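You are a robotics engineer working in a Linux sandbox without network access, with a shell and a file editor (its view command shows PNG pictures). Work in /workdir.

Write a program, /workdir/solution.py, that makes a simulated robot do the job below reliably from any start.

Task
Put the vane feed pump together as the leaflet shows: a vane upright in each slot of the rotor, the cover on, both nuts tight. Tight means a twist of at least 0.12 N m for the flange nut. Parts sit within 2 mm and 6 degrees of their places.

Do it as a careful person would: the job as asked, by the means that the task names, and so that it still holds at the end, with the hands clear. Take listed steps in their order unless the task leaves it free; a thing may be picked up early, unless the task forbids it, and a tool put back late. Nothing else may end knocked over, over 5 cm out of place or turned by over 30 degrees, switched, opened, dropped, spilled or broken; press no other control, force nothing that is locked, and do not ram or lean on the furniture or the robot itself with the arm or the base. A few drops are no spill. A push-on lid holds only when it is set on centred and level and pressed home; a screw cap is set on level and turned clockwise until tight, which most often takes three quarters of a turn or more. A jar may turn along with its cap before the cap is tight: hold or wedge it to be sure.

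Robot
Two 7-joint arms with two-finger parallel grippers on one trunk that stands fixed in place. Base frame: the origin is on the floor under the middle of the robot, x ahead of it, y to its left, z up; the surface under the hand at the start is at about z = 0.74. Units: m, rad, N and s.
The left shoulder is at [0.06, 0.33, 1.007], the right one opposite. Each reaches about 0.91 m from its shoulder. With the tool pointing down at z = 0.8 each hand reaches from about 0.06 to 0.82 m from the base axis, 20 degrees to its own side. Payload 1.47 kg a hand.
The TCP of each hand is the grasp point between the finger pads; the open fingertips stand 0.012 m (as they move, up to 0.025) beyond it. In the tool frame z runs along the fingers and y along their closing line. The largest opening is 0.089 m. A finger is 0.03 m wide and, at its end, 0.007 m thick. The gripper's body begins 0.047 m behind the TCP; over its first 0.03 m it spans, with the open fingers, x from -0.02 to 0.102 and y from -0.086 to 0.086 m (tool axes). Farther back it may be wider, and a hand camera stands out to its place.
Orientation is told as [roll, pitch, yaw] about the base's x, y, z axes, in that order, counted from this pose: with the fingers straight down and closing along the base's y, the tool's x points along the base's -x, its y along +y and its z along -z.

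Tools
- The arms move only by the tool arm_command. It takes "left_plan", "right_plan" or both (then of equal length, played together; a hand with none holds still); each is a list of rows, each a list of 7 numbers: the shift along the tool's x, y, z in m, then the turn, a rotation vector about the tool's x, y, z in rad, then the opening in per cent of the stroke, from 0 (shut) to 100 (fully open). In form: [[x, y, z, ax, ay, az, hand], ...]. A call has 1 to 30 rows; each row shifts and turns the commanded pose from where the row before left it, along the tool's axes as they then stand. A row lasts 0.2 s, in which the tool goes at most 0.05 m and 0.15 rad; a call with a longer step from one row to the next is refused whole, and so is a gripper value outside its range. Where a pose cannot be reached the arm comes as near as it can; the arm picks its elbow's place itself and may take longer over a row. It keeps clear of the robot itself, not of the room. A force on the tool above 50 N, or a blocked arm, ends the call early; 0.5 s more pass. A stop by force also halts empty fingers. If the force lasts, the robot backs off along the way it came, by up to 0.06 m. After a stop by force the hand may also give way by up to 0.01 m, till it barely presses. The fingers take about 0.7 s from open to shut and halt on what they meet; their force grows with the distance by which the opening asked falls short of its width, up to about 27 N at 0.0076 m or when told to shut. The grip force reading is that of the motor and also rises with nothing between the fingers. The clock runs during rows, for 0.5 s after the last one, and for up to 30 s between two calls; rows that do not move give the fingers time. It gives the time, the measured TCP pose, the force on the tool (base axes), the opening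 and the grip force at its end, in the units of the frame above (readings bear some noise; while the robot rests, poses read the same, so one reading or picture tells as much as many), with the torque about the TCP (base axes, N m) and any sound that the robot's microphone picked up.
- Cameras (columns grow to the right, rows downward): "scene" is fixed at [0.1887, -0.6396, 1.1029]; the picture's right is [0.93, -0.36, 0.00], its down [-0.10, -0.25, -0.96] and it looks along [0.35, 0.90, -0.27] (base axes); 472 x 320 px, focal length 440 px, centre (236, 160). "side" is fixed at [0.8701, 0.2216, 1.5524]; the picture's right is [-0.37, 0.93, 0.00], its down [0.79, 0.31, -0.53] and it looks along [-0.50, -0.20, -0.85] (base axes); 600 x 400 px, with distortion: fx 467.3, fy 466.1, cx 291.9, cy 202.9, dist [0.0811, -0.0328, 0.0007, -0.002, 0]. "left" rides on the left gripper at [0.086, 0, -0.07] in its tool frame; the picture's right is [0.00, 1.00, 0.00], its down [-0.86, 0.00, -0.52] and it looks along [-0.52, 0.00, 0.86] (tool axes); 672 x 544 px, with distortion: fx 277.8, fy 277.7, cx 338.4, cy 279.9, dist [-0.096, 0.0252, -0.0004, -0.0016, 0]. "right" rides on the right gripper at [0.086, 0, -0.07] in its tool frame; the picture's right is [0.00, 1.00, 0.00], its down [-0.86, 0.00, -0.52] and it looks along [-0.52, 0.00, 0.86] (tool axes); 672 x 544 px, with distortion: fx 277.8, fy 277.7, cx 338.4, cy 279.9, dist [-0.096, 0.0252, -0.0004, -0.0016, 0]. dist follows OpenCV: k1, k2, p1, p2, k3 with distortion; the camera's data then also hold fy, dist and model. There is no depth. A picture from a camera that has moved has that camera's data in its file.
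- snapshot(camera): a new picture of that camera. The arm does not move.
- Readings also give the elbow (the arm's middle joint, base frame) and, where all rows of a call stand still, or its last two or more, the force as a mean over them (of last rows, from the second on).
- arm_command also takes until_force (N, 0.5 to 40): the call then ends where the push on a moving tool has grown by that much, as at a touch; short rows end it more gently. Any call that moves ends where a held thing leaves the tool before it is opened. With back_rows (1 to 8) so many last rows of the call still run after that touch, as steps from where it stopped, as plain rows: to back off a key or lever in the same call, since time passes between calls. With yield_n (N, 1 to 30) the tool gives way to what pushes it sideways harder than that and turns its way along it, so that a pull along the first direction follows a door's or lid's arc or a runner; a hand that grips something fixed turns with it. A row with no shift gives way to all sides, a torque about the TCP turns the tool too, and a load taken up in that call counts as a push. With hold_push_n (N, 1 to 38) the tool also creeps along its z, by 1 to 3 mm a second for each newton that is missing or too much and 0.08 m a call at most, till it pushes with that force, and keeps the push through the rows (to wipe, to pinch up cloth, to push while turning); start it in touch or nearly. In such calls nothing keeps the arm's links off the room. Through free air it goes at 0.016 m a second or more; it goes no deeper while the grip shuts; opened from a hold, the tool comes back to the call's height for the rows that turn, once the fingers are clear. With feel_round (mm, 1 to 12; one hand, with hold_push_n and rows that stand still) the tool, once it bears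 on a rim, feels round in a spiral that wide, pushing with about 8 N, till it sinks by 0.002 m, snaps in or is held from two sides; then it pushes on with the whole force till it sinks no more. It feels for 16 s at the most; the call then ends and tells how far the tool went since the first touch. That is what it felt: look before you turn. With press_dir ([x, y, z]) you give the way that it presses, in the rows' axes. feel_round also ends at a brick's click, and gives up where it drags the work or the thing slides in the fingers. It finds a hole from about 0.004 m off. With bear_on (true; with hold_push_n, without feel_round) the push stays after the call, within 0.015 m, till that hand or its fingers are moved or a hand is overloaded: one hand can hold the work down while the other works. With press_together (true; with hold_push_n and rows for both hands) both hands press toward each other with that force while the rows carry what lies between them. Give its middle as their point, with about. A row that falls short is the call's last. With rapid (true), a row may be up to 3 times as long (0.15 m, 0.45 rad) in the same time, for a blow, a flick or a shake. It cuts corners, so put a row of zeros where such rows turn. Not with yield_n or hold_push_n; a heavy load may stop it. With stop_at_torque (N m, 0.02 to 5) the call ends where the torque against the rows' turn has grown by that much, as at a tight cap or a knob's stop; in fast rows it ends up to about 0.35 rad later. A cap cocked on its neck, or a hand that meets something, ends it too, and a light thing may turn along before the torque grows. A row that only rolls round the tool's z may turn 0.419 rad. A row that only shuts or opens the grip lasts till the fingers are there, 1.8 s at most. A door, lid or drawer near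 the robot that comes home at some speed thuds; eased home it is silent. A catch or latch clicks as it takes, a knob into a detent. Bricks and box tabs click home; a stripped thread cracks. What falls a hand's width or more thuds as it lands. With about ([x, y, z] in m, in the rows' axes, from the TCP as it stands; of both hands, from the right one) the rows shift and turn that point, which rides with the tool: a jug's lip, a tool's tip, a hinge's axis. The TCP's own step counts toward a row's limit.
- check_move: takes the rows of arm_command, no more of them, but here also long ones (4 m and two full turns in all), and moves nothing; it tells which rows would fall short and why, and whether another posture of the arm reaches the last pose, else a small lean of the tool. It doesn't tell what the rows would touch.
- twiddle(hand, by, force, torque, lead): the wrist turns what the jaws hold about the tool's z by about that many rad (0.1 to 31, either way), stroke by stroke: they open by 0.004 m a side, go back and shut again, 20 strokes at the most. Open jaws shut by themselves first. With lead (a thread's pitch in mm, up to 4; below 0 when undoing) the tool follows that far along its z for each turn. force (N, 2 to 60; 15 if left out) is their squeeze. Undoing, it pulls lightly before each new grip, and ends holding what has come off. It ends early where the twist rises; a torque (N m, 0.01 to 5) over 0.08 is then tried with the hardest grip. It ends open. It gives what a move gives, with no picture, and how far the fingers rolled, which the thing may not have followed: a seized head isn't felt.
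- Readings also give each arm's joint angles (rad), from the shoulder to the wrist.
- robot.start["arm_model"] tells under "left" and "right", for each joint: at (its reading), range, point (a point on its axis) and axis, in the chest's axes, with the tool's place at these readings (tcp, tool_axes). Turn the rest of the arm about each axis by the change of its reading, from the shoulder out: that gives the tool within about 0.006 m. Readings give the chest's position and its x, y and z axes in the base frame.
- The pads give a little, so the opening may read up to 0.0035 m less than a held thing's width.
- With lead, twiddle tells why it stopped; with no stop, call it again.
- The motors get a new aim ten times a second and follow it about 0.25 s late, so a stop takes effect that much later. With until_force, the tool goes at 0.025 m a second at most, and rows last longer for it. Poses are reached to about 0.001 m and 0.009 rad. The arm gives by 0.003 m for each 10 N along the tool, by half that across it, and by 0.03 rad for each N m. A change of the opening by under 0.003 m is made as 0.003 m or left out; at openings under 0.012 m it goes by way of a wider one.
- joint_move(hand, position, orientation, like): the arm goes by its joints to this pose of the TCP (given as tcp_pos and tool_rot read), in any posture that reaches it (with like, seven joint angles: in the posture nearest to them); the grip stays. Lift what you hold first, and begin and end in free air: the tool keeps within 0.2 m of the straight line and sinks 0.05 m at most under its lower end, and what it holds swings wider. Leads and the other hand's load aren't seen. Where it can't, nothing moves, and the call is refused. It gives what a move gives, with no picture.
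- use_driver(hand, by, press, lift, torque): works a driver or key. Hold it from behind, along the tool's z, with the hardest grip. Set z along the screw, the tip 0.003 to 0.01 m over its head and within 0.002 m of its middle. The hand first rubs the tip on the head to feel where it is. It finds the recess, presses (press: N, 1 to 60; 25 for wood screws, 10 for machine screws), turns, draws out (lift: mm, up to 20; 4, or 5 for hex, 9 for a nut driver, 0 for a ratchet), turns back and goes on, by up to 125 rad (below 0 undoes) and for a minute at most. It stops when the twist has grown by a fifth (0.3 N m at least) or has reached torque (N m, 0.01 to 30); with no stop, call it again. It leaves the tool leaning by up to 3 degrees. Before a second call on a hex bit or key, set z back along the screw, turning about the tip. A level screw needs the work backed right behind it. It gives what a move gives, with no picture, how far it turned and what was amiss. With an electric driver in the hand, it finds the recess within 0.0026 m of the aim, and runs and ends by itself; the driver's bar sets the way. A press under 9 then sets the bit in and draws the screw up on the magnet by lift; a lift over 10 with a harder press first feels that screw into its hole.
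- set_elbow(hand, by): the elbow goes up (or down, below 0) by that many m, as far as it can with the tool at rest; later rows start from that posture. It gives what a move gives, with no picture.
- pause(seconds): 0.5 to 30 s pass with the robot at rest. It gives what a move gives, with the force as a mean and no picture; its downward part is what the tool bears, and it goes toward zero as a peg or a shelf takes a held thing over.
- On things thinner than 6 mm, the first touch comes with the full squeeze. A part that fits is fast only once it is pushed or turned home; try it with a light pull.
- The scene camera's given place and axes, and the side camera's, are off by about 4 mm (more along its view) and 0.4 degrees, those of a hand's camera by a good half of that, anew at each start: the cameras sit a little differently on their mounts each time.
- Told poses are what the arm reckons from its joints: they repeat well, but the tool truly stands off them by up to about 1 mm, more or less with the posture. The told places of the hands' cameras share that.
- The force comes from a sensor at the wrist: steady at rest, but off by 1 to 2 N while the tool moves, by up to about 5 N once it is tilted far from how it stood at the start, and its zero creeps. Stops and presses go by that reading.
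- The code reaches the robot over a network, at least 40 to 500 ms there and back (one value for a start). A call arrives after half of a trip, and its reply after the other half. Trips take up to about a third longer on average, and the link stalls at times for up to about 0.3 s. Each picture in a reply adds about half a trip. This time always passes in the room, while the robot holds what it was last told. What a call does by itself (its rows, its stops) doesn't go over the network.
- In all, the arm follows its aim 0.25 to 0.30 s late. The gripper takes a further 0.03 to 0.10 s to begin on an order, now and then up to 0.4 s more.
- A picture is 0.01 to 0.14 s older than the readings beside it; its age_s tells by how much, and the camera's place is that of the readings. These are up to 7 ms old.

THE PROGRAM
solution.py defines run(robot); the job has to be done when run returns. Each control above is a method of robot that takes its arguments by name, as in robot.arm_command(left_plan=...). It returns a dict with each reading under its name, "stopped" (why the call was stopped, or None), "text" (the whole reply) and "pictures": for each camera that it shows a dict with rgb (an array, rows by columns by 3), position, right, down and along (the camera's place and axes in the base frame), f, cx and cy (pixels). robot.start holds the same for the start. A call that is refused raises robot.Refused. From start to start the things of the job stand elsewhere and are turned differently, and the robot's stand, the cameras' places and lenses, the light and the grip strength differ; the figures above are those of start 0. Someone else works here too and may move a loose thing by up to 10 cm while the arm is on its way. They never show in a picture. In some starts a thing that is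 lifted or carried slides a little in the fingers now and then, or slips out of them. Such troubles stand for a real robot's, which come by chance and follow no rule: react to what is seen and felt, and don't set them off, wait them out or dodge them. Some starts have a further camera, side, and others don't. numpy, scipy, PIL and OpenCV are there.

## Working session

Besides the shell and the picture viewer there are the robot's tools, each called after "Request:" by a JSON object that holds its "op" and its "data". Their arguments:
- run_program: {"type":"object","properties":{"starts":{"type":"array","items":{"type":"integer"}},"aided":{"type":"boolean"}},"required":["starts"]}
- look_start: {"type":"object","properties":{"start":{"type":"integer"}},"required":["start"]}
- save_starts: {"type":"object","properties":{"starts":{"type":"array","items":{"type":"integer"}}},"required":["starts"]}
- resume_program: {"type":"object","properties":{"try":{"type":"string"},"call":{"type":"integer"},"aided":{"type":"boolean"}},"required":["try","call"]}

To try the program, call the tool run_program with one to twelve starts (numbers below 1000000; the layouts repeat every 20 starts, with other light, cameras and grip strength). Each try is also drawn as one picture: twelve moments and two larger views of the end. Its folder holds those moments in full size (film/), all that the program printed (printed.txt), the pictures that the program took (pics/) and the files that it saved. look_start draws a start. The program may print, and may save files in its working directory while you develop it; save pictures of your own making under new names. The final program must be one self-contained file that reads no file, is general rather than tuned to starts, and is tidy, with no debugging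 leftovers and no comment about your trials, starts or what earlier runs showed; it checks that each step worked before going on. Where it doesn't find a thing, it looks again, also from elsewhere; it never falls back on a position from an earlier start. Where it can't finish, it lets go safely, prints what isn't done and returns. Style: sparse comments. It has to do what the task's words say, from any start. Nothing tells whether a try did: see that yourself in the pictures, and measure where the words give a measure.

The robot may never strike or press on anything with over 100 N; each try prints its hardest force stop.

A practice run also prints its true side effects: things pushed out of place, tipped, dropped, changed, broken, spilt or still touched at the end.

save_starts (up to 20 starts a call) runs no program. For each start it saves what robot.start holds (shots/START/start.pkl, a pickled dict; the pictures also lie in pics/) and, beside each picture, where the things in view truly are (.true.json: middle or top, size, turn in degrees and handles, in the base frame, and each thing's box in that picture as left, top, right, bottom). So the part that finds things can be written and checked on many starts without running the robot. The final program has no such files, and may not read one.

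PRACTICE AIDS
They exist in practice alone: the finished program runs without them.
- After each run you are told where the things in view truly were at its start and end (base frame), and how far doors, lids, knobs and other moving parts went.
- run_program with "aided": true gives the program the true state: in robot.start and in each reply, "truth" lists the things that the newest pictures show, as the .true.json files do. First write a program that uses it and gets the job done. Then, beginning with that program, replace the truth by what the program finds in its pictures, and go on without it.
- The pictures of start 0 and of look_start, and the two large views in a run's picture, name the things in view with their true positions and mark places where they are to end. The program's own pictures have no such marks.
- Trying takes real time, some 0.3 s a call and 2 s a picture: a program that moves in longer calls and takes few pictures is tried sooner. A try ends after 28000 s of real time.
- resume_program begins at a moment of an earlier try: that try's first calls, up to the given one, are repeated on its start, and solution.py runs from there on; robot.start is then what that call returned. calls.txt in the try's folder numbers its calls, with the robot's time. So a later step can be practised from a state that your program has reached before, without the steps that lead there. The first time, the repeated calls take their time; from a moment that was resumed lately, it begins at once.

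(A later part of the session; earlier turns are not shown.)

```bash
cd /workdir; mkdir -p dev; cat > dev/truth.py <<'E'
import pickle,json,glob
NAMES=('bronze vane','feed pump cover','feed pump housing','flange nut','liner ring','slotted rotor','short job board')
def truth(i):
    seen={}
    for f in glob.glob(f'/workdir/shots/{i}/pics/*.true.json'):
        for t in json.load(open(f))['things']:
            t=dict(t); t.pop('box',None)
            seen[json.dumps(t)]=t
    return [seen[k] for k in sorted(seen)]
if __name__=='__main__':
  for i in range(20):
    T=truth(i)
    h=[t for t in T if t['name']=='feed pump housing']
    print('==',i,h[0]['centre'] if h else None, h[0]['yaw'] if h else None, [t['name'] for t in T if t['name'] not in NAMES and 'carton' not in t['name']])
    for t in T:
        if t['name'] in NAMES[:6] and t['name']!='feed pump housing' and (t['tilt']>0 or i>=11): print('   ',t['name'],t['centre'],t['yaw'],t['tilt'],t['foot_top_z'])
E
python3 dev/truth.py
```

```text
== 0 [0.545, 0.075, 0.795] -90.0 []
    flange nut [0.64, 0.155, 0.748] 91.0 99 [0.735, 0.761]
== 1 [0.495, -0.025, 0.795] -90.0 ['folded grey t-shirt', 'folded grey t-shirt']
    flange nut [0.589, 0.023, 0.748] -95.0 95 [0.736, 0.76]
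== 2 [0.495, -0.025, 0.795] -90.0 ['folded grey t-shirt']
== 3 [0.495, -0.075, 0.795] -90.0 ['folded grey t-shirt', 'folded grey t-shirt']
    liner ring [0.34, 0.014, 0.758] 92.0 21 [0.739, 0.777]
== 4 [0.445, 0.025, 0.795] -90.0 []
== 5 None None []
    feed pump cover [0.634, -0.26, 0.767] -77.0 16 [0.736, 0.798]
== 6 [0.595, 0.075, 0.795] -90.0 []
    feed pump cover [0.447, -0.131, 0.767] -5.0 11 [0.736, 0.797]
    slotted rotor [0.432, 0.04, 0.755] -125.0 20 [0.737, 0.772]
== 7 [0.545, -0.025, 0.795] -90.0 ['folded grey t-shirt', 'folded grey t-shirt']
    bronze vane [0.386, -0.173, 0.743] -104.0 90 [0.74, 0.746]
    slotted rotor [0.382, 0.045, 0.755] 166.0 21 [0.738, 0.771]
== 8 [0.595, -0.025, 0.795] -90.0 ['folded grey t-shirt', 'folded grey t-shirt']
    feed pump cover [0.671, -0.215, 0.768] 99.0 16 [0.733, 0.802]
== 9 [0.495, 0.025, 0.795] -90.0 []
    bronze vane [0.394, -0.196, 0.746] 81.0 90 [0.74, 0.751]
    feed pump cover [0.346, -0.016, 0.77] -179.0 13 [0.74, 0.8]
== 10 [0.495, 0.075, 0.795] -90.0 ['folded grey t-shirt', 'folded grey t-shirt']
    slotted rotor [0.335, 0.187, 0.755] -53.0 23 [0.737, 0.774]
== 11 [0.445, 0.075, 0.795] -90.0 []
    bronze vane [0.281, 0.217, 0.749] 164.0 0 [0.74, 0.758]
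    bronze vane [0.288, 0.053, 0.743] -91.0 90 [0.74, 0.746]
    bronze vane [0.359, 0.042, 0.761] -87.0 0 [0.752, 0.77]
    bronze vane [0.52, -0.147, 0.749] -159.0 0 [0.74, 0.758]
    feed pump cover [0.47, -0.065, 0.77] -90.0 0 [0.752, 0.789]
    flange nut [0.317, -0.15, 0.746] 89.0 0 [0.74, 0.752]
    flange nut [0.4, 0.18, 0.758] 120.0 0 [0.752, 0.764]
    liner ring [0.489, 0.232, 0.761] -143.0 0 [0.752, 0.77]
    slotted rotor [0.405, 0.227, 0.761] 100.0 0 [0.752, 0.77]
== 12 [0.495, 0.025, 0.795] -90.0 ['folded grey t-shirt', 'folded grey t-shirt']
    bronze vane [0.354, -0.076, 0.761] -151.0 0 [0.752, 0.77]
    bronze vane [0.379, 0.094, 0.761] -133.0 0 [0.752, 0.77]
    bronze vane [0.415, -0.205, 0.743] -17.0 90 [0.74, 0.746]
    bronze vane [0.444, 0.191, 0.761] 161.0 0 [0.752, 0.77]
    feed pump cover [0.528, -0.176, 0.77] 178.0 0 [0.752, 0.789]
    flange nut [0.38, 0.182, 0.758] -167.0 0 [0.752, 0.764]
    flange nut [0.409, 0.102, 0.758] 72.0 0 [0.752, 0.764]
    liner ring [0.586, 0.17, 0.756] 25.0 17 [0.737, 0.775]
    slotted rotor [0.334, 0.107, 0.755] -163.0 22 [0.738, 0.772]
== 13 [0.495, 0.025, 0.795] -90.0 ['folded grey t-shirt']
    bronze vane [0.461, -0.147, 0.761] 35.0 0 [0.752, 0.77]
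    bronze vane [0.582, 0.173, 0.749] 165.0 0 [0.74, 0.758]
    bronze vane [0.589, -0.095, 0.749] 43.0 0 [0.74, 0.758]
    bronze vane [0.589, -0.179, 0.749] -104.0 0 [0.74, 0.758]
    feed pump cover [0.52, -0.115, 0.77] -90.0 0 [0.752, 0.789]
    flange nut [0.407, 0.112, 0.758] 59.0 0 [0.752, 0.764]
    flange nut [0.49, 0.214, 0.758] 87.0 0 [0.752, 0.764]
    liner ring [0.531, 0.143, 0.761] 6.0 0 [0.752, 0.77]
    slotted rotor [0.331, 0.189, 0.755] -87.0 20 [0.74, 0.77]
== 14 None None []
    bronze vane [0.338, -0.022, 0.749] -44.0 0 [0.74, 0.758]
    bronze vane [0.38, -0.143, 0.761] 112.0 0 [0.752, 0.77]
    bronze vane [0.412, -0.194, 0.761] 109.0 0 [0.752, 0.77]
    bronze vane [0.58, -0.27, 0.749] 111.0 0 [0.74, 0.758]
    feed pump cover [0.52, -0.215, 0.77] -90.0 0 [0.752, 0.789]
    flange nut [0.357, -0.081, 0.758] -22.0 0 [0.752, 0.764]
    flange nut [0.404, -0.267, 0.758] 173.0 0 [0.752, 0.764]
    liner ring [0.515, 0.06, 0.761] -90.0 0 [0.752, 0.77]
    slotted rotor [0.446, 0.098, 0.761] -13.0 0 [0.752, 0.77]
== 15 [0.445, -0.025, 0.795] -90.0 ['folded grey t-shirt', 'folded grey t-shirt']
    bronze vane [0.281, 0.051, 0.749] -31.0 0 [0.74, 0.758]
    bronze vane [0.284, 0.167, 0.743] 64.0 90 [0.74, 0.746]
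    bronze vane [0.347, -0.123, 0.761] 68.0 0 [0.752, 0.77]
    bronze vane [0.529, -0.03, 0.749] -173.0 0 [0.74, 0.758]
    feed pump cover [0.438, -0.174, 0.77] 28.0 0 [0.752, 0.789]
    flange nut [0.328, -0.074, 0.758] 28.0 0 [0.752, 0.764]
    flange nut [0.368, 0.139, 0.758] 41.0 0 [0.752, 0.764]
    liner ring [0.517, 0.104, 0.761] -32.0 0 [0.752, 0.77]
    slotted rotor [0.43, 0.101, 0.761] 83.0 0 [0.752, 0.77]
== 16 [0.595, -0.025, 0.795] -90.0 []
    bronze vane [0.456, 0.004, 0.761] -111.0 0 [0.752, 0.77]
    bronze vane [0.521, 0.036, 0.761] 108.0 0 [0.752, 0.77]
    bronze vane [0.555, -0.214, 0.761] -171.0 0 [0.752, 0.77]
    bronze vane [0.696, 0.042, 0.743] 71.0 90 [0.74, 0.746]
    feed pump cover [0.662, -0.197, 0.77] -134.0 0 [0.752, 0.789]
    flange nut [0.432, -0.201, 0.746] -10.0 0 [0.74, 0.752]
    flange nut [0.477, -0.188, 0.758] -180.0 0 [0.752, 0.764]
    liner ring [0.615, 0.11, 0.761] -90.0 0 [0.752, 0.77]
    slotted rotor [0.691, 0.117, 0.749] -102.0 0 [0.74, 0.758]
== 17 [0.545, 0.075, 0.795] -90.0 []
    bronze vane [0.381, 0.118, 0.749] -121.0 0 [0.74, 0.758]
    bronze vane [0.528, -0.119, 0.761] 72.0 0 [0.752, 0.77]
    bronze vane [0.57, -0.131, 0.761] -161.0 0 [0.752, 0.77]
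    bronze vane [0.631, 0.028, 0.749] 36.0 0 [0.74, 0.758]
    feed pump cover [0.407, 0.018, 0.77] 65.0 0 [0.752, 0.789]
    flange nut [0.385, -0.119, 0.748] 76.0 92 [0.736, 0.76]
    flange nut [0.445, -0.15, 0.748] 88.0 101 [0.738, 0.758]
    liner ring [0.489, 0.217, 0.761] -136.0 0 [0.752, 0.77]
    slotted rotor [0.402, 0.234, 0.761] 95.0 0 [0.752, 0.77]
== 18 [0.545, 0.125, 0.795] -90.0 []
    bronze vane [0.412, 0.077, 0.761] 13.0 0 [0.752, 0.77]
    bronze vane [0.465, -0.071, 0.761] 25.0 0 [0.752, 0.77]
    bronze vane [0.495, 0.299, 0.761] 157.0 0 [0.752, 0.77]
    bronze vane [0.563, 0.01, 0.761] -172.0 0 [0.752, 0.77]
    feed pump cover [0.564, -0.05, 0.77] 8.0 0 [0.752, 0.789]
    flange nut [0.407, -0.065, 0.758] 153.0 0 [0.752, 0.764]
    flange nut [0.504, 0.227, 0.758] 75.0 0 [0.752, 0.764]
    liner ring [0.412, 0.249, 0.761] -102.0 0 [0.752, 0.77]
    slotted rotor [0.382, 0.164, 0.755] -119.0 20 [0.737, 0.772]
== 19 None None ['folded grey t-shirt', 'folded grey t-shirt']
    bronze vane [0.383, -0.064, 0.749] -1.0 0 [0.74, 0.758]
    bronze vane [0.389, 0.139, 0.749] 175.0 0 [0.74, 0.758]
    bronze vane [0.441, 0.039, 0.761] -145.0 0 [0.752, 0.77]
    bronze vane [0.471, 0.138, 0.761] -138.0 0 [0.752, 0.77]
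    feed pump cover [0.6, -0.102, 0.77] -117.0 0 [0.752, 0.789]
    flange nut [0.443, 0.26, 0.758] 94.0 0 [0.752, 0.764]
    flange nut [0.497, -0.126, 0.758] 116.0 0 [0.752, 0.764]
    liner ring [0.522, 0.202, 0.761] -16.0 0 [0.752, 0.77]
    slotted rotor [0.382, 0.236, 0.755] -75.0 20 [0.738, 0.772]
```

```bash
cd /workdir; python3 -c "
import cv2,numpy as np
for k in range(2):
    ims=[]
    for i in range(k*6,k*6+6):
        ims.append(cv2.imread(f'shots/{i}/pics/000_right.png'))
    cv2.imwrite(f'dev/m{k}.png',np.vstack([np.hstack(ims[:3]),np.hstack(ims[3:])]))
"
```

```text
(no output)
```

View /workdir/dev/m0.png

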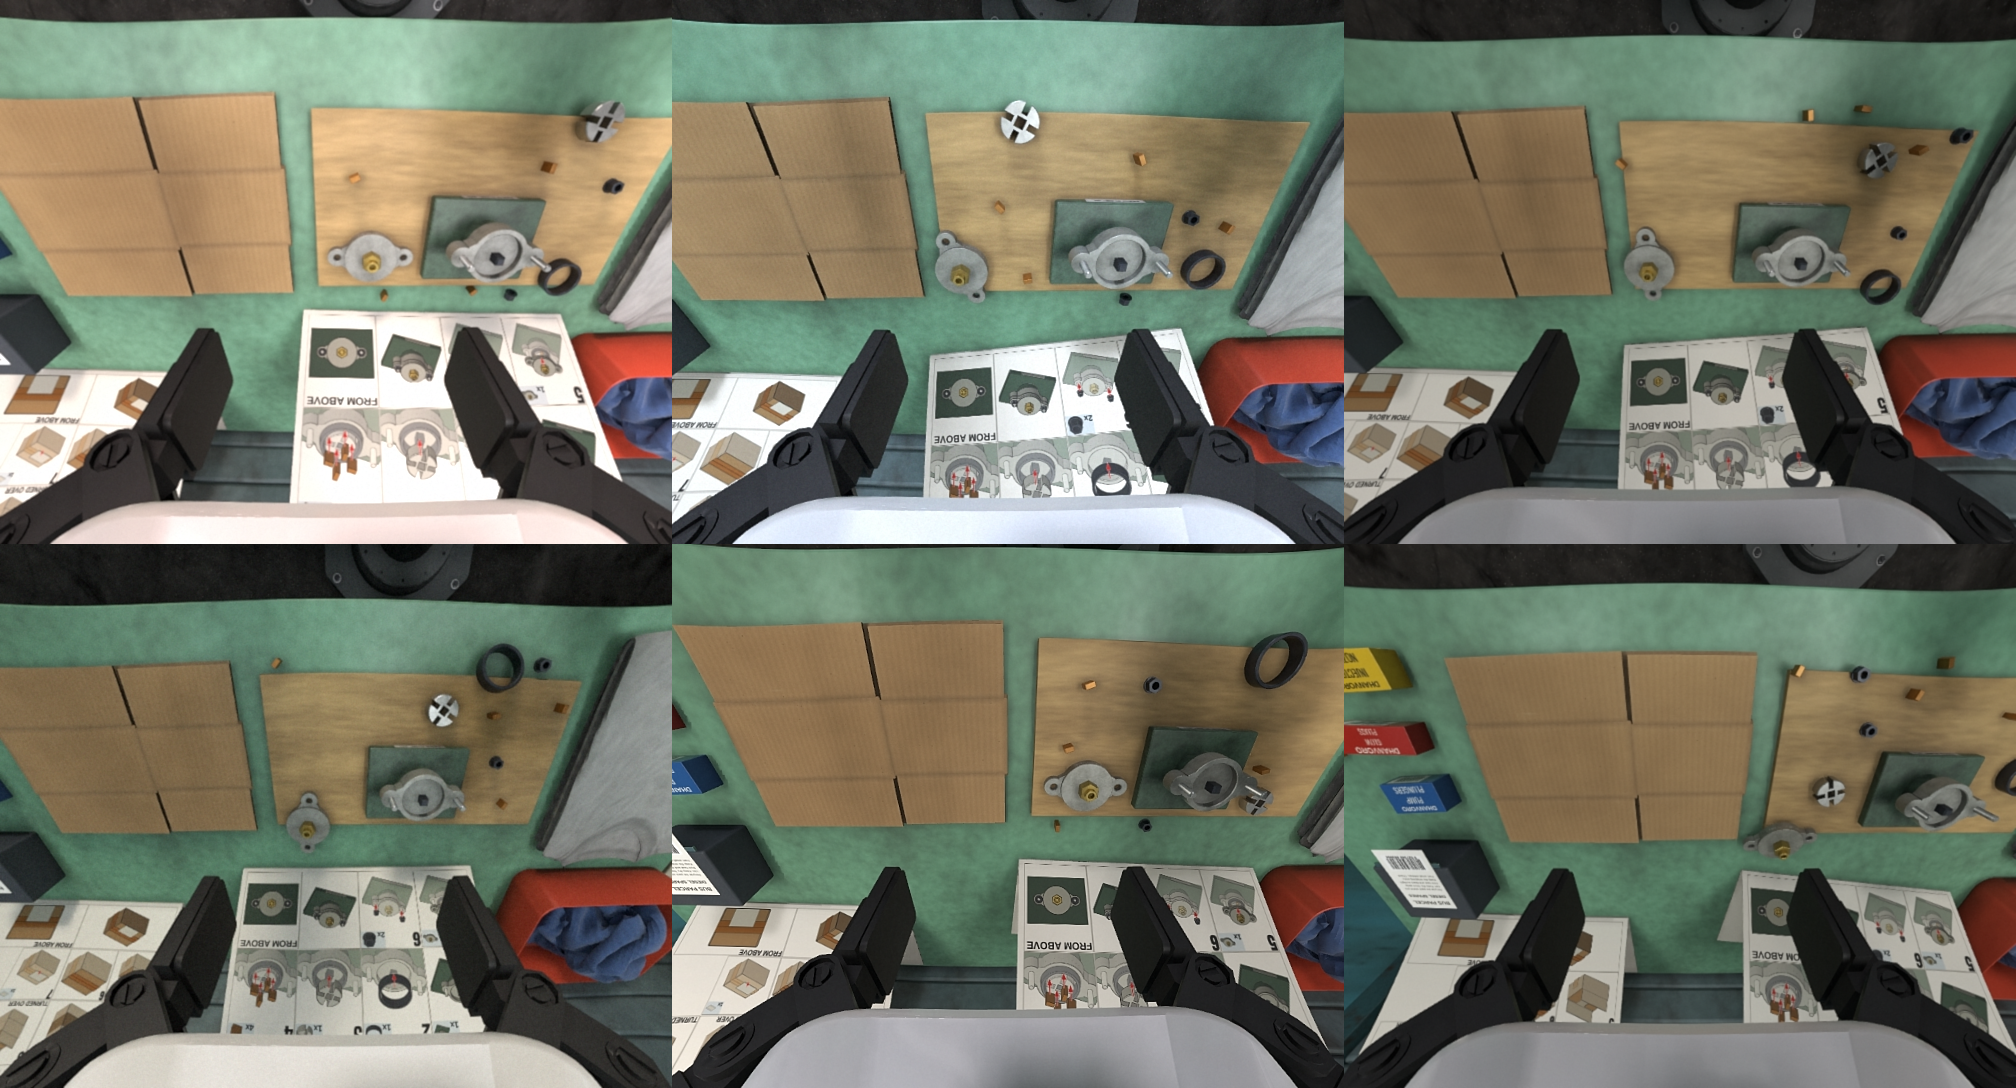

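```bash
cd /workdir; cat > dev/lib0.py <<'E'
import pickle, time
import numpy as np, cv2
from scipy.spatial.transform import Rotation as Rot
R0=np.diag([-1.,1.,-1.])
def rpy(r): return Rot.from_euler('xyz',r).as_matrix()@R0
class Arm:
    def __init__(s,robot,hand):
        s.robot=robot; s.hand=hand; s.grip=100; s.read(robot.start)
    def read(s,r):
        s.last=r; h=s.hand
        s.p=np.array(r[h+'_tcp_pos']); s.R=rpy(r[h+'_tool_rot']); s.w=r[h+'_width']; s.f=np.array(r[h+'_wrist_force'])
        return r
    def rows(s,p,R,v=0.045,w=0.14,grip=None,n=None):
        if grip is not None: s.grip=grip
        d=np.array(p)-s.p; rv=Rot.from_matrix(s.R.T@R).as_rotvec()
        n=n or max(1,int(np.ceil(max(np.linalg.norm(d)/v,np.linalg.norm(rv)/w))))
        out=[];Rk=s.R.copy()
        for k in range(n):
            out.append([*map(float,Rk.T@d/n),*map(float,rv/n),s.grip]); Rk=Rk@Rot.from_rotvec(rv/n).as_matrix()
        return out
    def go(s,p,R=None,v=0.045,w=0.14,grip=None,still=0,**kw):
        rows=s.rows(p,s.R if R is None else R,v,w,grip)+[[0,0,0,0,0,0,s.grip]]*still
        for i in range(0,len(rows),30):
            r=s.read(s.robot.arm_command(**{s.hand+'_plan':rows[i:i+30]},**kw))
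        return r
cnt=[0]
def snap(robot,cam,name):
    r=robot.snapshot(camera=cam)
    pickle.dump({k:v for k,v in r.items()},open(f'{name}.pkl','wb'))
    cv2.imwrite(f'{name}.png',r['pictures'][cam]['rgb'][...,::-1])
    return r
E
cat dev/lib0.py > solution.py; cat >> solution.py <<'E'
def run(robot):
    R=Arm(robot,'right'); L=Arm(robot,'left')
    t=time.time()
    r=L.go([0.35,0.42,1.1]); print(time.time()-t, list(r['pictures']), r['text'])
    for i,y in enumerate([-0.04,0.06,0.15]):
        r=R.go([0.66,y,1.0],rpy([0,-0.9,0]),still=2); print(R.p,r[ 'right_tool_rot'],r['stopped'])
        r=snap(robot,'right',f'leaf{i}')
    print(r['text'])
    R.go([0.55,0.075,1.0],rpy([0,0,0]))
    for i,(p,o) in enumerate([([0.59,0.075,0.88],[0,0,0]),([0.55,0.075,0.87],[0,0,0]),([0.54,0.075,0.88],[0,-0.6,0]),([0.44,0.177,0.88],[0,0,0]),([0.44,0.177,0.80],[0,0,0]),([0.48,0.2,0.80],[0,0,0]),([0.48,0.2,0.9],[0,0,0]),([0.6,0.2,0.9],[0,0,0]),([0.61,0.19,0.83],[0,0,0]),([0.61,0.19,0.9],[0,0,0]),([0.6,-0.065,0.9],[0,0,0]),([0.59,-0.065,0.82],[0,0,0])]):
        r=R.go(p,rpy(o),still=2); print(p,R.p,r[ 'right_tool_rot'],r['stopped'],r['clock'],time.time()-t)
        snap(robot,'right',f'v{i}')
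E
```

```text
(no output)
```

Request:
{"op": "run_program", "data": {"starts": [0]}}

```text
start 0: the program ran to its end; ended at 32 s after 32 calls; force stops 0; side effects: none; picture: runs/002_start0/film.png
truly, at the start (base frame, m): liner ring middle [0.601, 0.211, 0.761], turned -92.0 degrees; slotted rotor middle [0.405, 0.177, 0.761], turned 170.0 degrees; bronze vane middle [0.453, 0.137, 0.761], turned 174.0 degrees; bronze vane middle [0.638, -0.04, 0.749], turned 155.0 degrees; bronze vane middle [0.629, 0.09, 0.749], turned 136.0 degrees; bronze vane middle [0.47, -0.088, 0.761], turned -66.0 degrees; feed pump cover middle [0.57, -0.065, 0.77], turned -90.0 degrees; flange nut middle [0.64, 0.155, 0.748], turned 91.0 degrees; flange nut middle [0.473, 0.233, 0.758], turned 35.0 degrees; brown carton left wall middle [0.51, -0.245, 0.748], turned to 2.0 degrees (shut 90.0, open 0.0); brown carton left bottom flap middle [0.425, -0.245, 0.748], turned to 0.0 degrees (shut 90.0, open 0.0); feed pump housing middle [0.545, 0.075, 0.795], turned -90.0 degrees; brown carton left top flap middle [0.595, -0.245, 0.748], turned to 0.0 degrees (shut 90.0, open 0.0); brown carton middle [0.51, -0.275, 0.742], turned -90.0 degrees; short job board middle [0.51, 0.075, 0.746], turned -90.0 degrees; brown carton front bottom flap middle [0.421, -0.275, 0.742], turned to 0.0 degrees (shut 90.0, open 0.0)
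truly, at the end (base frame, m): liner ring middle [0.601, 0.211, 0.761], turned -92.0 degrees; slotted rotor middle [0.405, 0.177, 0.761], turned 170.0 degrees; bronze vane middle [0.453, 0.137, 0.761], turned 174.0 degrees; bronze vane middle [0.638, -0.04, 0.749], turned 155.0 degrees; bronze vane middle [0.629, 0.09, 0.749], turned 136.0 degrees; bronze vane middle [0.47, -0.088, 0.761], turned -66.0 degrees; feed pump cover middle [0.57, -0.065, 0.77], turned -90.0 degrees; flange nut middle [0.64, 0.155, 0.748], turned 91.0 degrees; flange nut middle [0.473, 0.233, 0.758], turned 35.0 degrees; feed pump housing middle [0.545, 0.075, 0.795], turned -90.0 degrees; short job board middle [0.51, 0.075, 0.746], turned -90.0 degrees; brown carton left top flap middle [0.595, -0.245, 0.748], turned to 0.0 degrees (shut 90.0, open 0.0); feed pump leaflet middle [0.77, 0.047, 0.873], turned -92.0 degrees; brown carton left wall middle [0.51, -0.245, 0.748], turned to 2.0 degrees (shut 90.0, open 0.0); brown carton front top flap middle [0.599, -0.275, 0.742], turned to 0.0 degrees (shut 90.0, open 0.0); brown carton middle [0.51, -0.275, 0.742], turned -90.0 degrees
truly, parts that move: brown carton left wall turns from 90 (shut) to 0 (open) degrees: 2 at the start, 2 to 2 on the way, 2 at the end; brown carton left bottom flap turns from 90 (shut) to 0 (open) degrees: 0 at the start, 0 to 0 on the way, 0 at the end; brown carton left top flap turns from 90 (shut) to 0 (open) degrees: 0 at the start, 0 to 0 on the way, 0 at the end; brown carton front bottom flap turns from 90 (shut) to 0 (open) degrees: 0 at the start, 0 to 0 on the way, 0 at the end; brown carton front top flap turns from 90 (shut) to 0 (open) degrees: 0 at the start, 0 to 0 on the way, 0 at the end
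1.7384052276611328 [] clock: 2.5
left_tcp_pos: [0.3507, 0.4195, 1.0999]
left_tool_rot: [0.0, 0.0, 0.002]
left_wrist_force: [0.1, 0.0, 0.1]
left_moment: [-0.01, 0.01, 0.0]
left_width: 0.0888
left_finger_force: 0.1
left_joint angles: [0.806, -0.85, -0.656, 2.15, -0.48, 1.709, -2.876]
left_elbow: [-0.0501, 0.491, 1.2321]
right_tcp_pos: [0.4907, -0.1073, 1.018]
right_tool_rot: [0.0, 0.0, 0.0]
right_wrist_force: [0.0, -0.2, 0.5]
right_moment: [0.04, 0.01, 0.0]
right_width: 0.0888
right_finger_force: 0.0
right_joint angles: [0.393, 0.024, 0.086, 1.866, -0.002, 1.253, -2.662]
right_elbow: [0.113, -0.303, 1.299]
left joints allow a turn about the tool's z of: [1.047, -6.283]
chest position: [-0.0, -0.0001, 1.0069]
chest axes: [[1.0, 0.0, 0.0], [0.0, 1.0, 0.0], [0.0, 0.0, 1.0]]
[ 0.66   -0.0401  0.9995] [-0.005, -0.897, 0.004] None
[0.6596 0.0603 1.0005] [0.005, -0.906, -0.002] None
[0.6602 0.1496 1.0004] [-0.003, -0.897, 0.0] None
taken
[0.59, 0.075, 0.88] [0.5891 0.0738 0.8793] [-0.002, 0.005, 0.0] None 12.3 11.59280276298523
[0.55, 0.075, 0.87] [0.5495 0.0749 0.87  ] [-0.002, 0.0, -0.002] None 13.8 13.483434677124023
[0.54, 0.075, 0.88] [0.5408 0.0752 0.8797] [0.0, -0.597, 0.0] None 16.0 15.935942888259888
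[0.44, 0.177, 0.88] [0.4387 0.1773 0.8799] [0.003, -0.001, 0.0] None 18.3 18.584551334381104
[0.44, 0.177, 0.8] [0.4405 0.1768 0.7999] [0.003, -0.001, 0.0] None 19.9 20.590216159820557
[0.48, 0.2, 0.8] [0.4807 0.1997 0.7998] [-0.004, 0.002, 0.0] None 21.6 22.57398748397827
[0.48, 0.2, 0.9] [0.4788 0.2007 0.9006] [0.0, -0.002, 0.0] None 23.4 24.73506474494934
[0.6, 0.2, 0.9] [0.533  0.1994 0.8992] [0.0, -0.002, 0.0] None 24.8 26.507566690444946
[0.61, 0.19, 0.83] [0.537  0.198  0.8948] [0.001, -0.005, 0.0] None 26.3 28.267112493515015
[0.61, 0.19, 0.9] [0.54   0.1964 0.8949] [0.004, -0.007, 0.0] None 27.3 29.735214233398438
[0.6, -0.065, 0.9] [ 0.6005 -0.0648  0.9004] [0.002, -0.005, 0.0] None 30.0 32.74576115608215
[0.59, -0.065, 0.82] [ 0.5893 -0.0648  0.8192] [-0.002, 0.003, 0.0] None 31.7 34.71244955062866
```

```bash
cd /workdir; ls runs/002_start0 runs/002_start0/*/ | head -80; cat runs/002_start0/calls.txt | head -10; cd runs/002_start0; python3 -c "
import cv2,numpy as np,glob
f=sorted(glob.glob('**/leaf*.png',recursive=True)); print(f)
ims=[cv2.rotate(cv2.imread(x),cv2.ROTATE_180) for x in f]
cv2.imwrite('/workdir/dev/m0.png',np.hstack(ims))
"
```

```text
runs/002_start0:
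calls.txt
film
film.png
leaf0.pkl
leaf0.png
leaf1.pkl
leaf1.png
leaf2.pkl
leaf2.png
pics
printed.txt
solution.py
v0.pkl
v0.png
v1.pkl
v1.png
v10.pkl
v10.png
v11.pkl
v11.png
v2.pkl
v2.png
v3.pkl
v3.png
v4.pkl
v4.png
v5.pkl
v5.png
v6.pkl
v6.png
v7.pkl
v7.png
v8.pkl
v8.png
v9.pkl
v9.png

runs/002_start0/film/:
00_0s.png
01_5s.png
02_5s.png
03_11s.png
04_11s.png
05_16s.png
06_16s.png
07_22s.png
08_22s.png
09_27s.png
10_27s.png
11_32s.png

runs/002_start0/pics/:
000_left.json
000_left.png
000_right.json
000_right.png
000_scene.json
000_scene.png
000_side.json
000_side.png
003_right.json
003_right.png
006_right.json
006_right.png
008_right.json
008_right.png
012_right.json
012_right.png
014_right.json
014_right.png
017_right.json
017_right.png
019_right.json
019_right.png
021_right.json
021_right.png
024_right.json
024_right.png
026_right.json
1 2.5 s arm_command
2 4.9 s arm_command
3 5.0 s snapshot
4 6.8 s arm_command
5 6.9 s snapshot
6 8.4 s arm_command
7 8.5 s snapshot
8 10.7 s arm_command
9 12.3 s arm_command
10 12.4 s snapshot
['leaf0.png', 'leaf1.png', 'leaf2.png']
```

View /workdir/dev/m0.png

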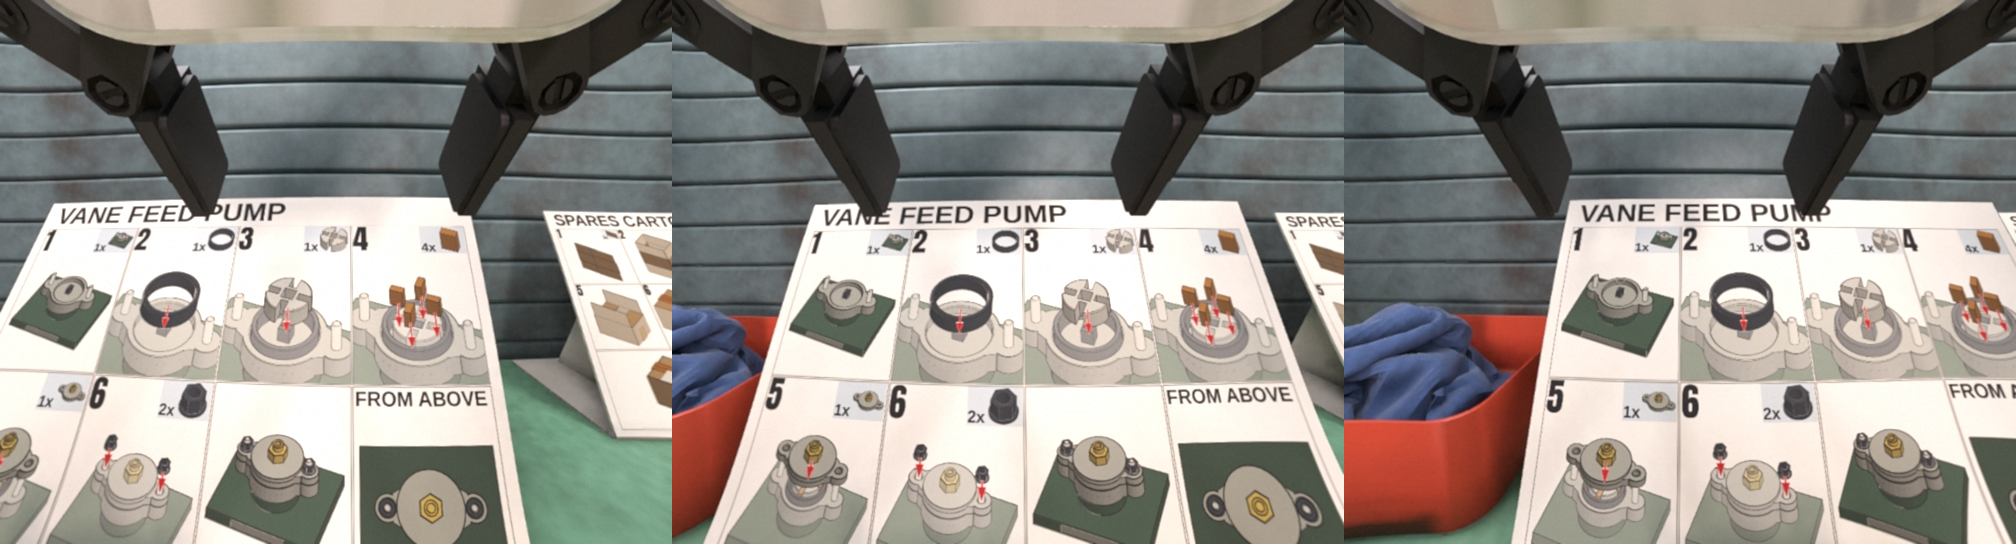

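```bash
cd /workdir/runs/002_start0; python3 -c "
import cv2,numpy as np,glob
ims=[cv2.imread(f'v{i}.png') for i in (0,1,2,4,5,11)]
cv2.imwrite('/workdir/dev/m0.png',np.vstack([np.hstack(ims[:3]),np.hstack(ims[3:])]))
"
```

```text
(no output)
```

View /workdir/dev/m0.png

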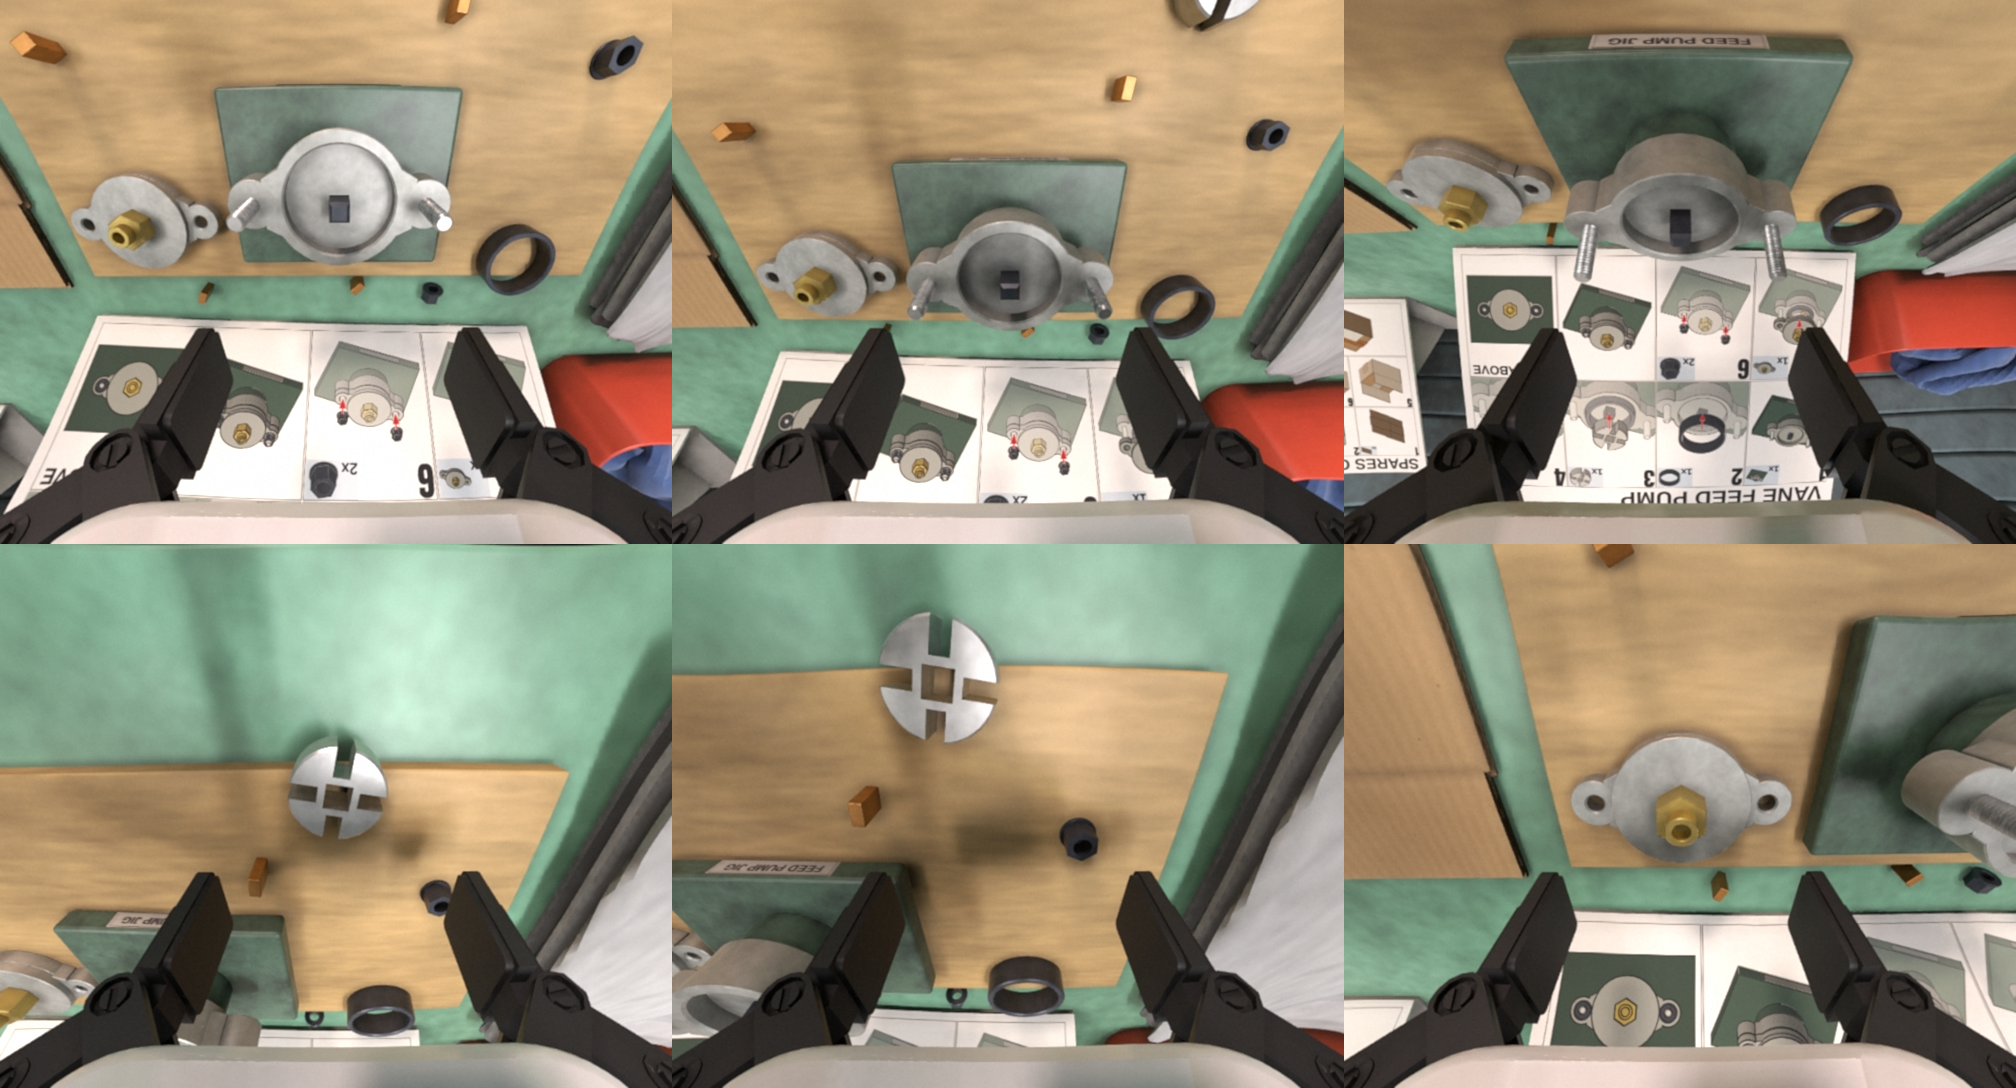

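```bash
cd /workdir/runs/002_start0; python3 -c "
import cv2,numpy as np,glob
def c(n,x,y,w,s=500,rot=False):
    im=cv2.imread(n+'.png')[y-w:y+w,x-w:x+w]
    im=cv2.resize(im,(s,s),interpolation=cv2.INTER_CUBIC)
    im=(255*(im/255.)**0.8).astype('uint8')
    return cv2.rotate(im,cv2.ROTATE_180) if rot else im
ims=[c('v0',340,195,125),c('v2',336,200,125),c('v2',125,185,90),c('v11',336,250,115),c('v5',268,133,70),c('v5',407,295,32),c('leaf0',255,225,75,rot=True),c('leaf2',410,80,75,rot=True)]
cv2.imwrite('/workdir/dev/m0.png',np.vstack([np.hstack(ims[:4]),np.hstack(ims[4:])]))
"
```

```text
(no output)
```

View /workdir/dev/m0.png

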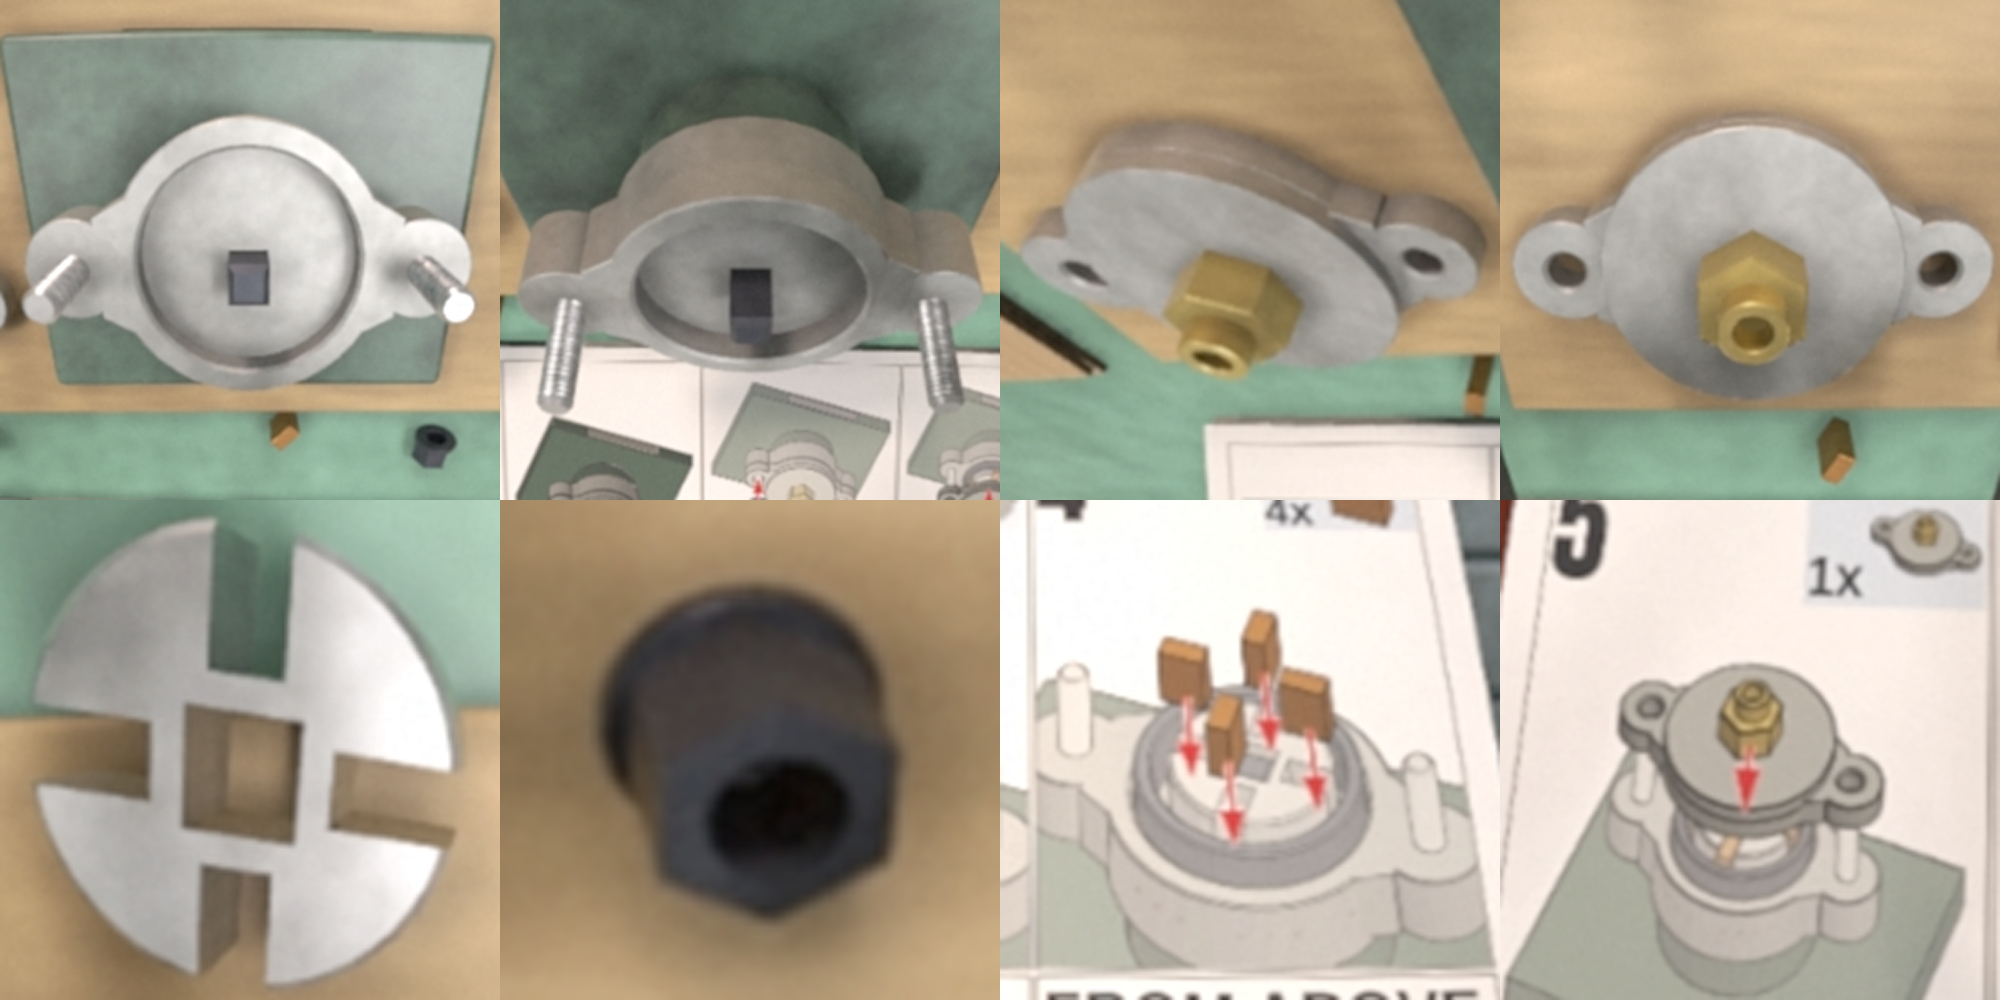

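```bash
cd /workdir; cat dev/lib0.py > solution.py; cat >> solution.py <<'E'
def Rz(a): return Rot.from_rotvec([0,0,a]).as_matrix()
def view(A,target,yaw,tilt=0,off=(0.03,0,0.06)):
    R=Rz(yaw)@rpy([0,tilt,0])
    p=np.array(target)-R@np.array(off)
    r=A.go(p,R,still=2)
    print(A.hand,np.round(p,4),A.p,r[A.hand+'_tool_rot'],r['stopped'],r[A.hand+'_joint angles'])
def run(robot):
    R=Arm(robot,'right'); L=Arm(robot,'left')
    L.go([0.35,0.42,1.1])
    H=[0.545,0.075,0.812]
    R.go([0.55,0.075,0.95])
    k=0
    for yaw,tilt,off in [(0,0,(0.05,0,0.06)),(0.5,0,(0.05,0,0.06)),(-0.8,0,(0.02,0,0.06)),(-1.57,0,(0.02,0,0.06)),(-1.57,0,(0.02,0.03,0.12)),(-0.8,-0.4,(0.04,-0.02,0.07)),(0,-0.5,(0.05,0.03,0.07)),(0,-0.7,(0.05,0.0,0.05)),(0,0,(0.03,0,0.12))]:
        view(R,H,yaw,tilt,off); snap(robot,'right',f'hr{k}'); k+=1
    C=[0.57,-0.065,0.77]; k=0
    R.go([0.57,-0.065,0.92])
    for yaw,tilt,off in [(0,0,(0.07,0,0.06)),(0,0,(0.03,0.02,0.06)),(0,-0.5,(0.05,0.02,0.06)),(0,0,(0.03,0.02,0.10)),(-1.2,0,(0.03,0,0.09)),(-2.4,0,(0.04,0,0.09))]:
        view(R,C,yaw,tilt,off); snap(robot,'right',f'cr{k}'); k+=1
    R.go([0.5,-0.1,1.0],rpy([0,0,-1.2]))
    R.go([0.4,-0.3,1.05],rpy([0,0,0]))
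    L.go([0.55,0.075,0.97]); k=0
    for yaw,tilt,off in [(0,0,(0.05,0,0.06)),(-0.5,0,(0.05,0,0.06)),(0.8,0,(0.02,0,0.06)),(1.57,0,(0.02,0,0.06)),(1.57,0,(0.02,0.03,0.12)),(0.8,-0.4,(0.04,-0.02,0.07)),(0,-0.5,(0.05,0.03,0.07)),(0,0,(0.03,0,0.12))]:
        view(L,H,yaw,tilt,off); snap(robot,'left',f'hl{k}'); k+=1
    for n,C in (('ring',[0.601,0.211,0.765]),('nut',[0.473,0.233,0.76]),('rotor',[0.405,0.177,0.765])):
        k=0
        L.go([C[0],C[1]+0.01,0.92])
        for yaw,tilt,off in [(0,0,(0.07,-0.02,0.04)),(0,0,(0.02,-0.02,0.04)),(0,-0.4,(0.04,-0.02,0.045)),(-0.4,0,(0.03,-0.03,0.07))]:
            view(L,C,yaw,tilt,off); snap(robot,'left',f'{n}{k}'); k+=1
        L.go([C[0],C[1]+0.01,0.92])
    L.go([0.45,0.2,1.05],rpy([0,0,0]))
    r=L.go([0.47,0.08,1.0],rpy([-1.57,0,0]),still=2); print(r['text'])
    r=R.go([0.42,-0.04,1.0],rpy([0,0,0]),still=2); print(r['text'])
    for g in (100,40,10):
        R.go(R.p,grip=g,still=5); print(g,R.w); snap(robot,'left',f'fa{g}'); pickle.dump(R.last,open(f'fa{g}.r','wb'))
    r=R.go([0.42,-0.07,1.0],rpy([0,0,-1.57]),still=2); print(r['text'])
    for g in (100,80,60,40,25,15,7,0):
        R.go([0.42,-0.07,1.0],grip=g,still=5); print(g,R.w,R.last['right_finger_force']); snap(robot,'left',f'fb{g}');snap(robot,'right',f'fc{g}'); pickle.dump(R.last,open(f'fb{g}.r','wb'))
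E
```

```text
(no output)
```

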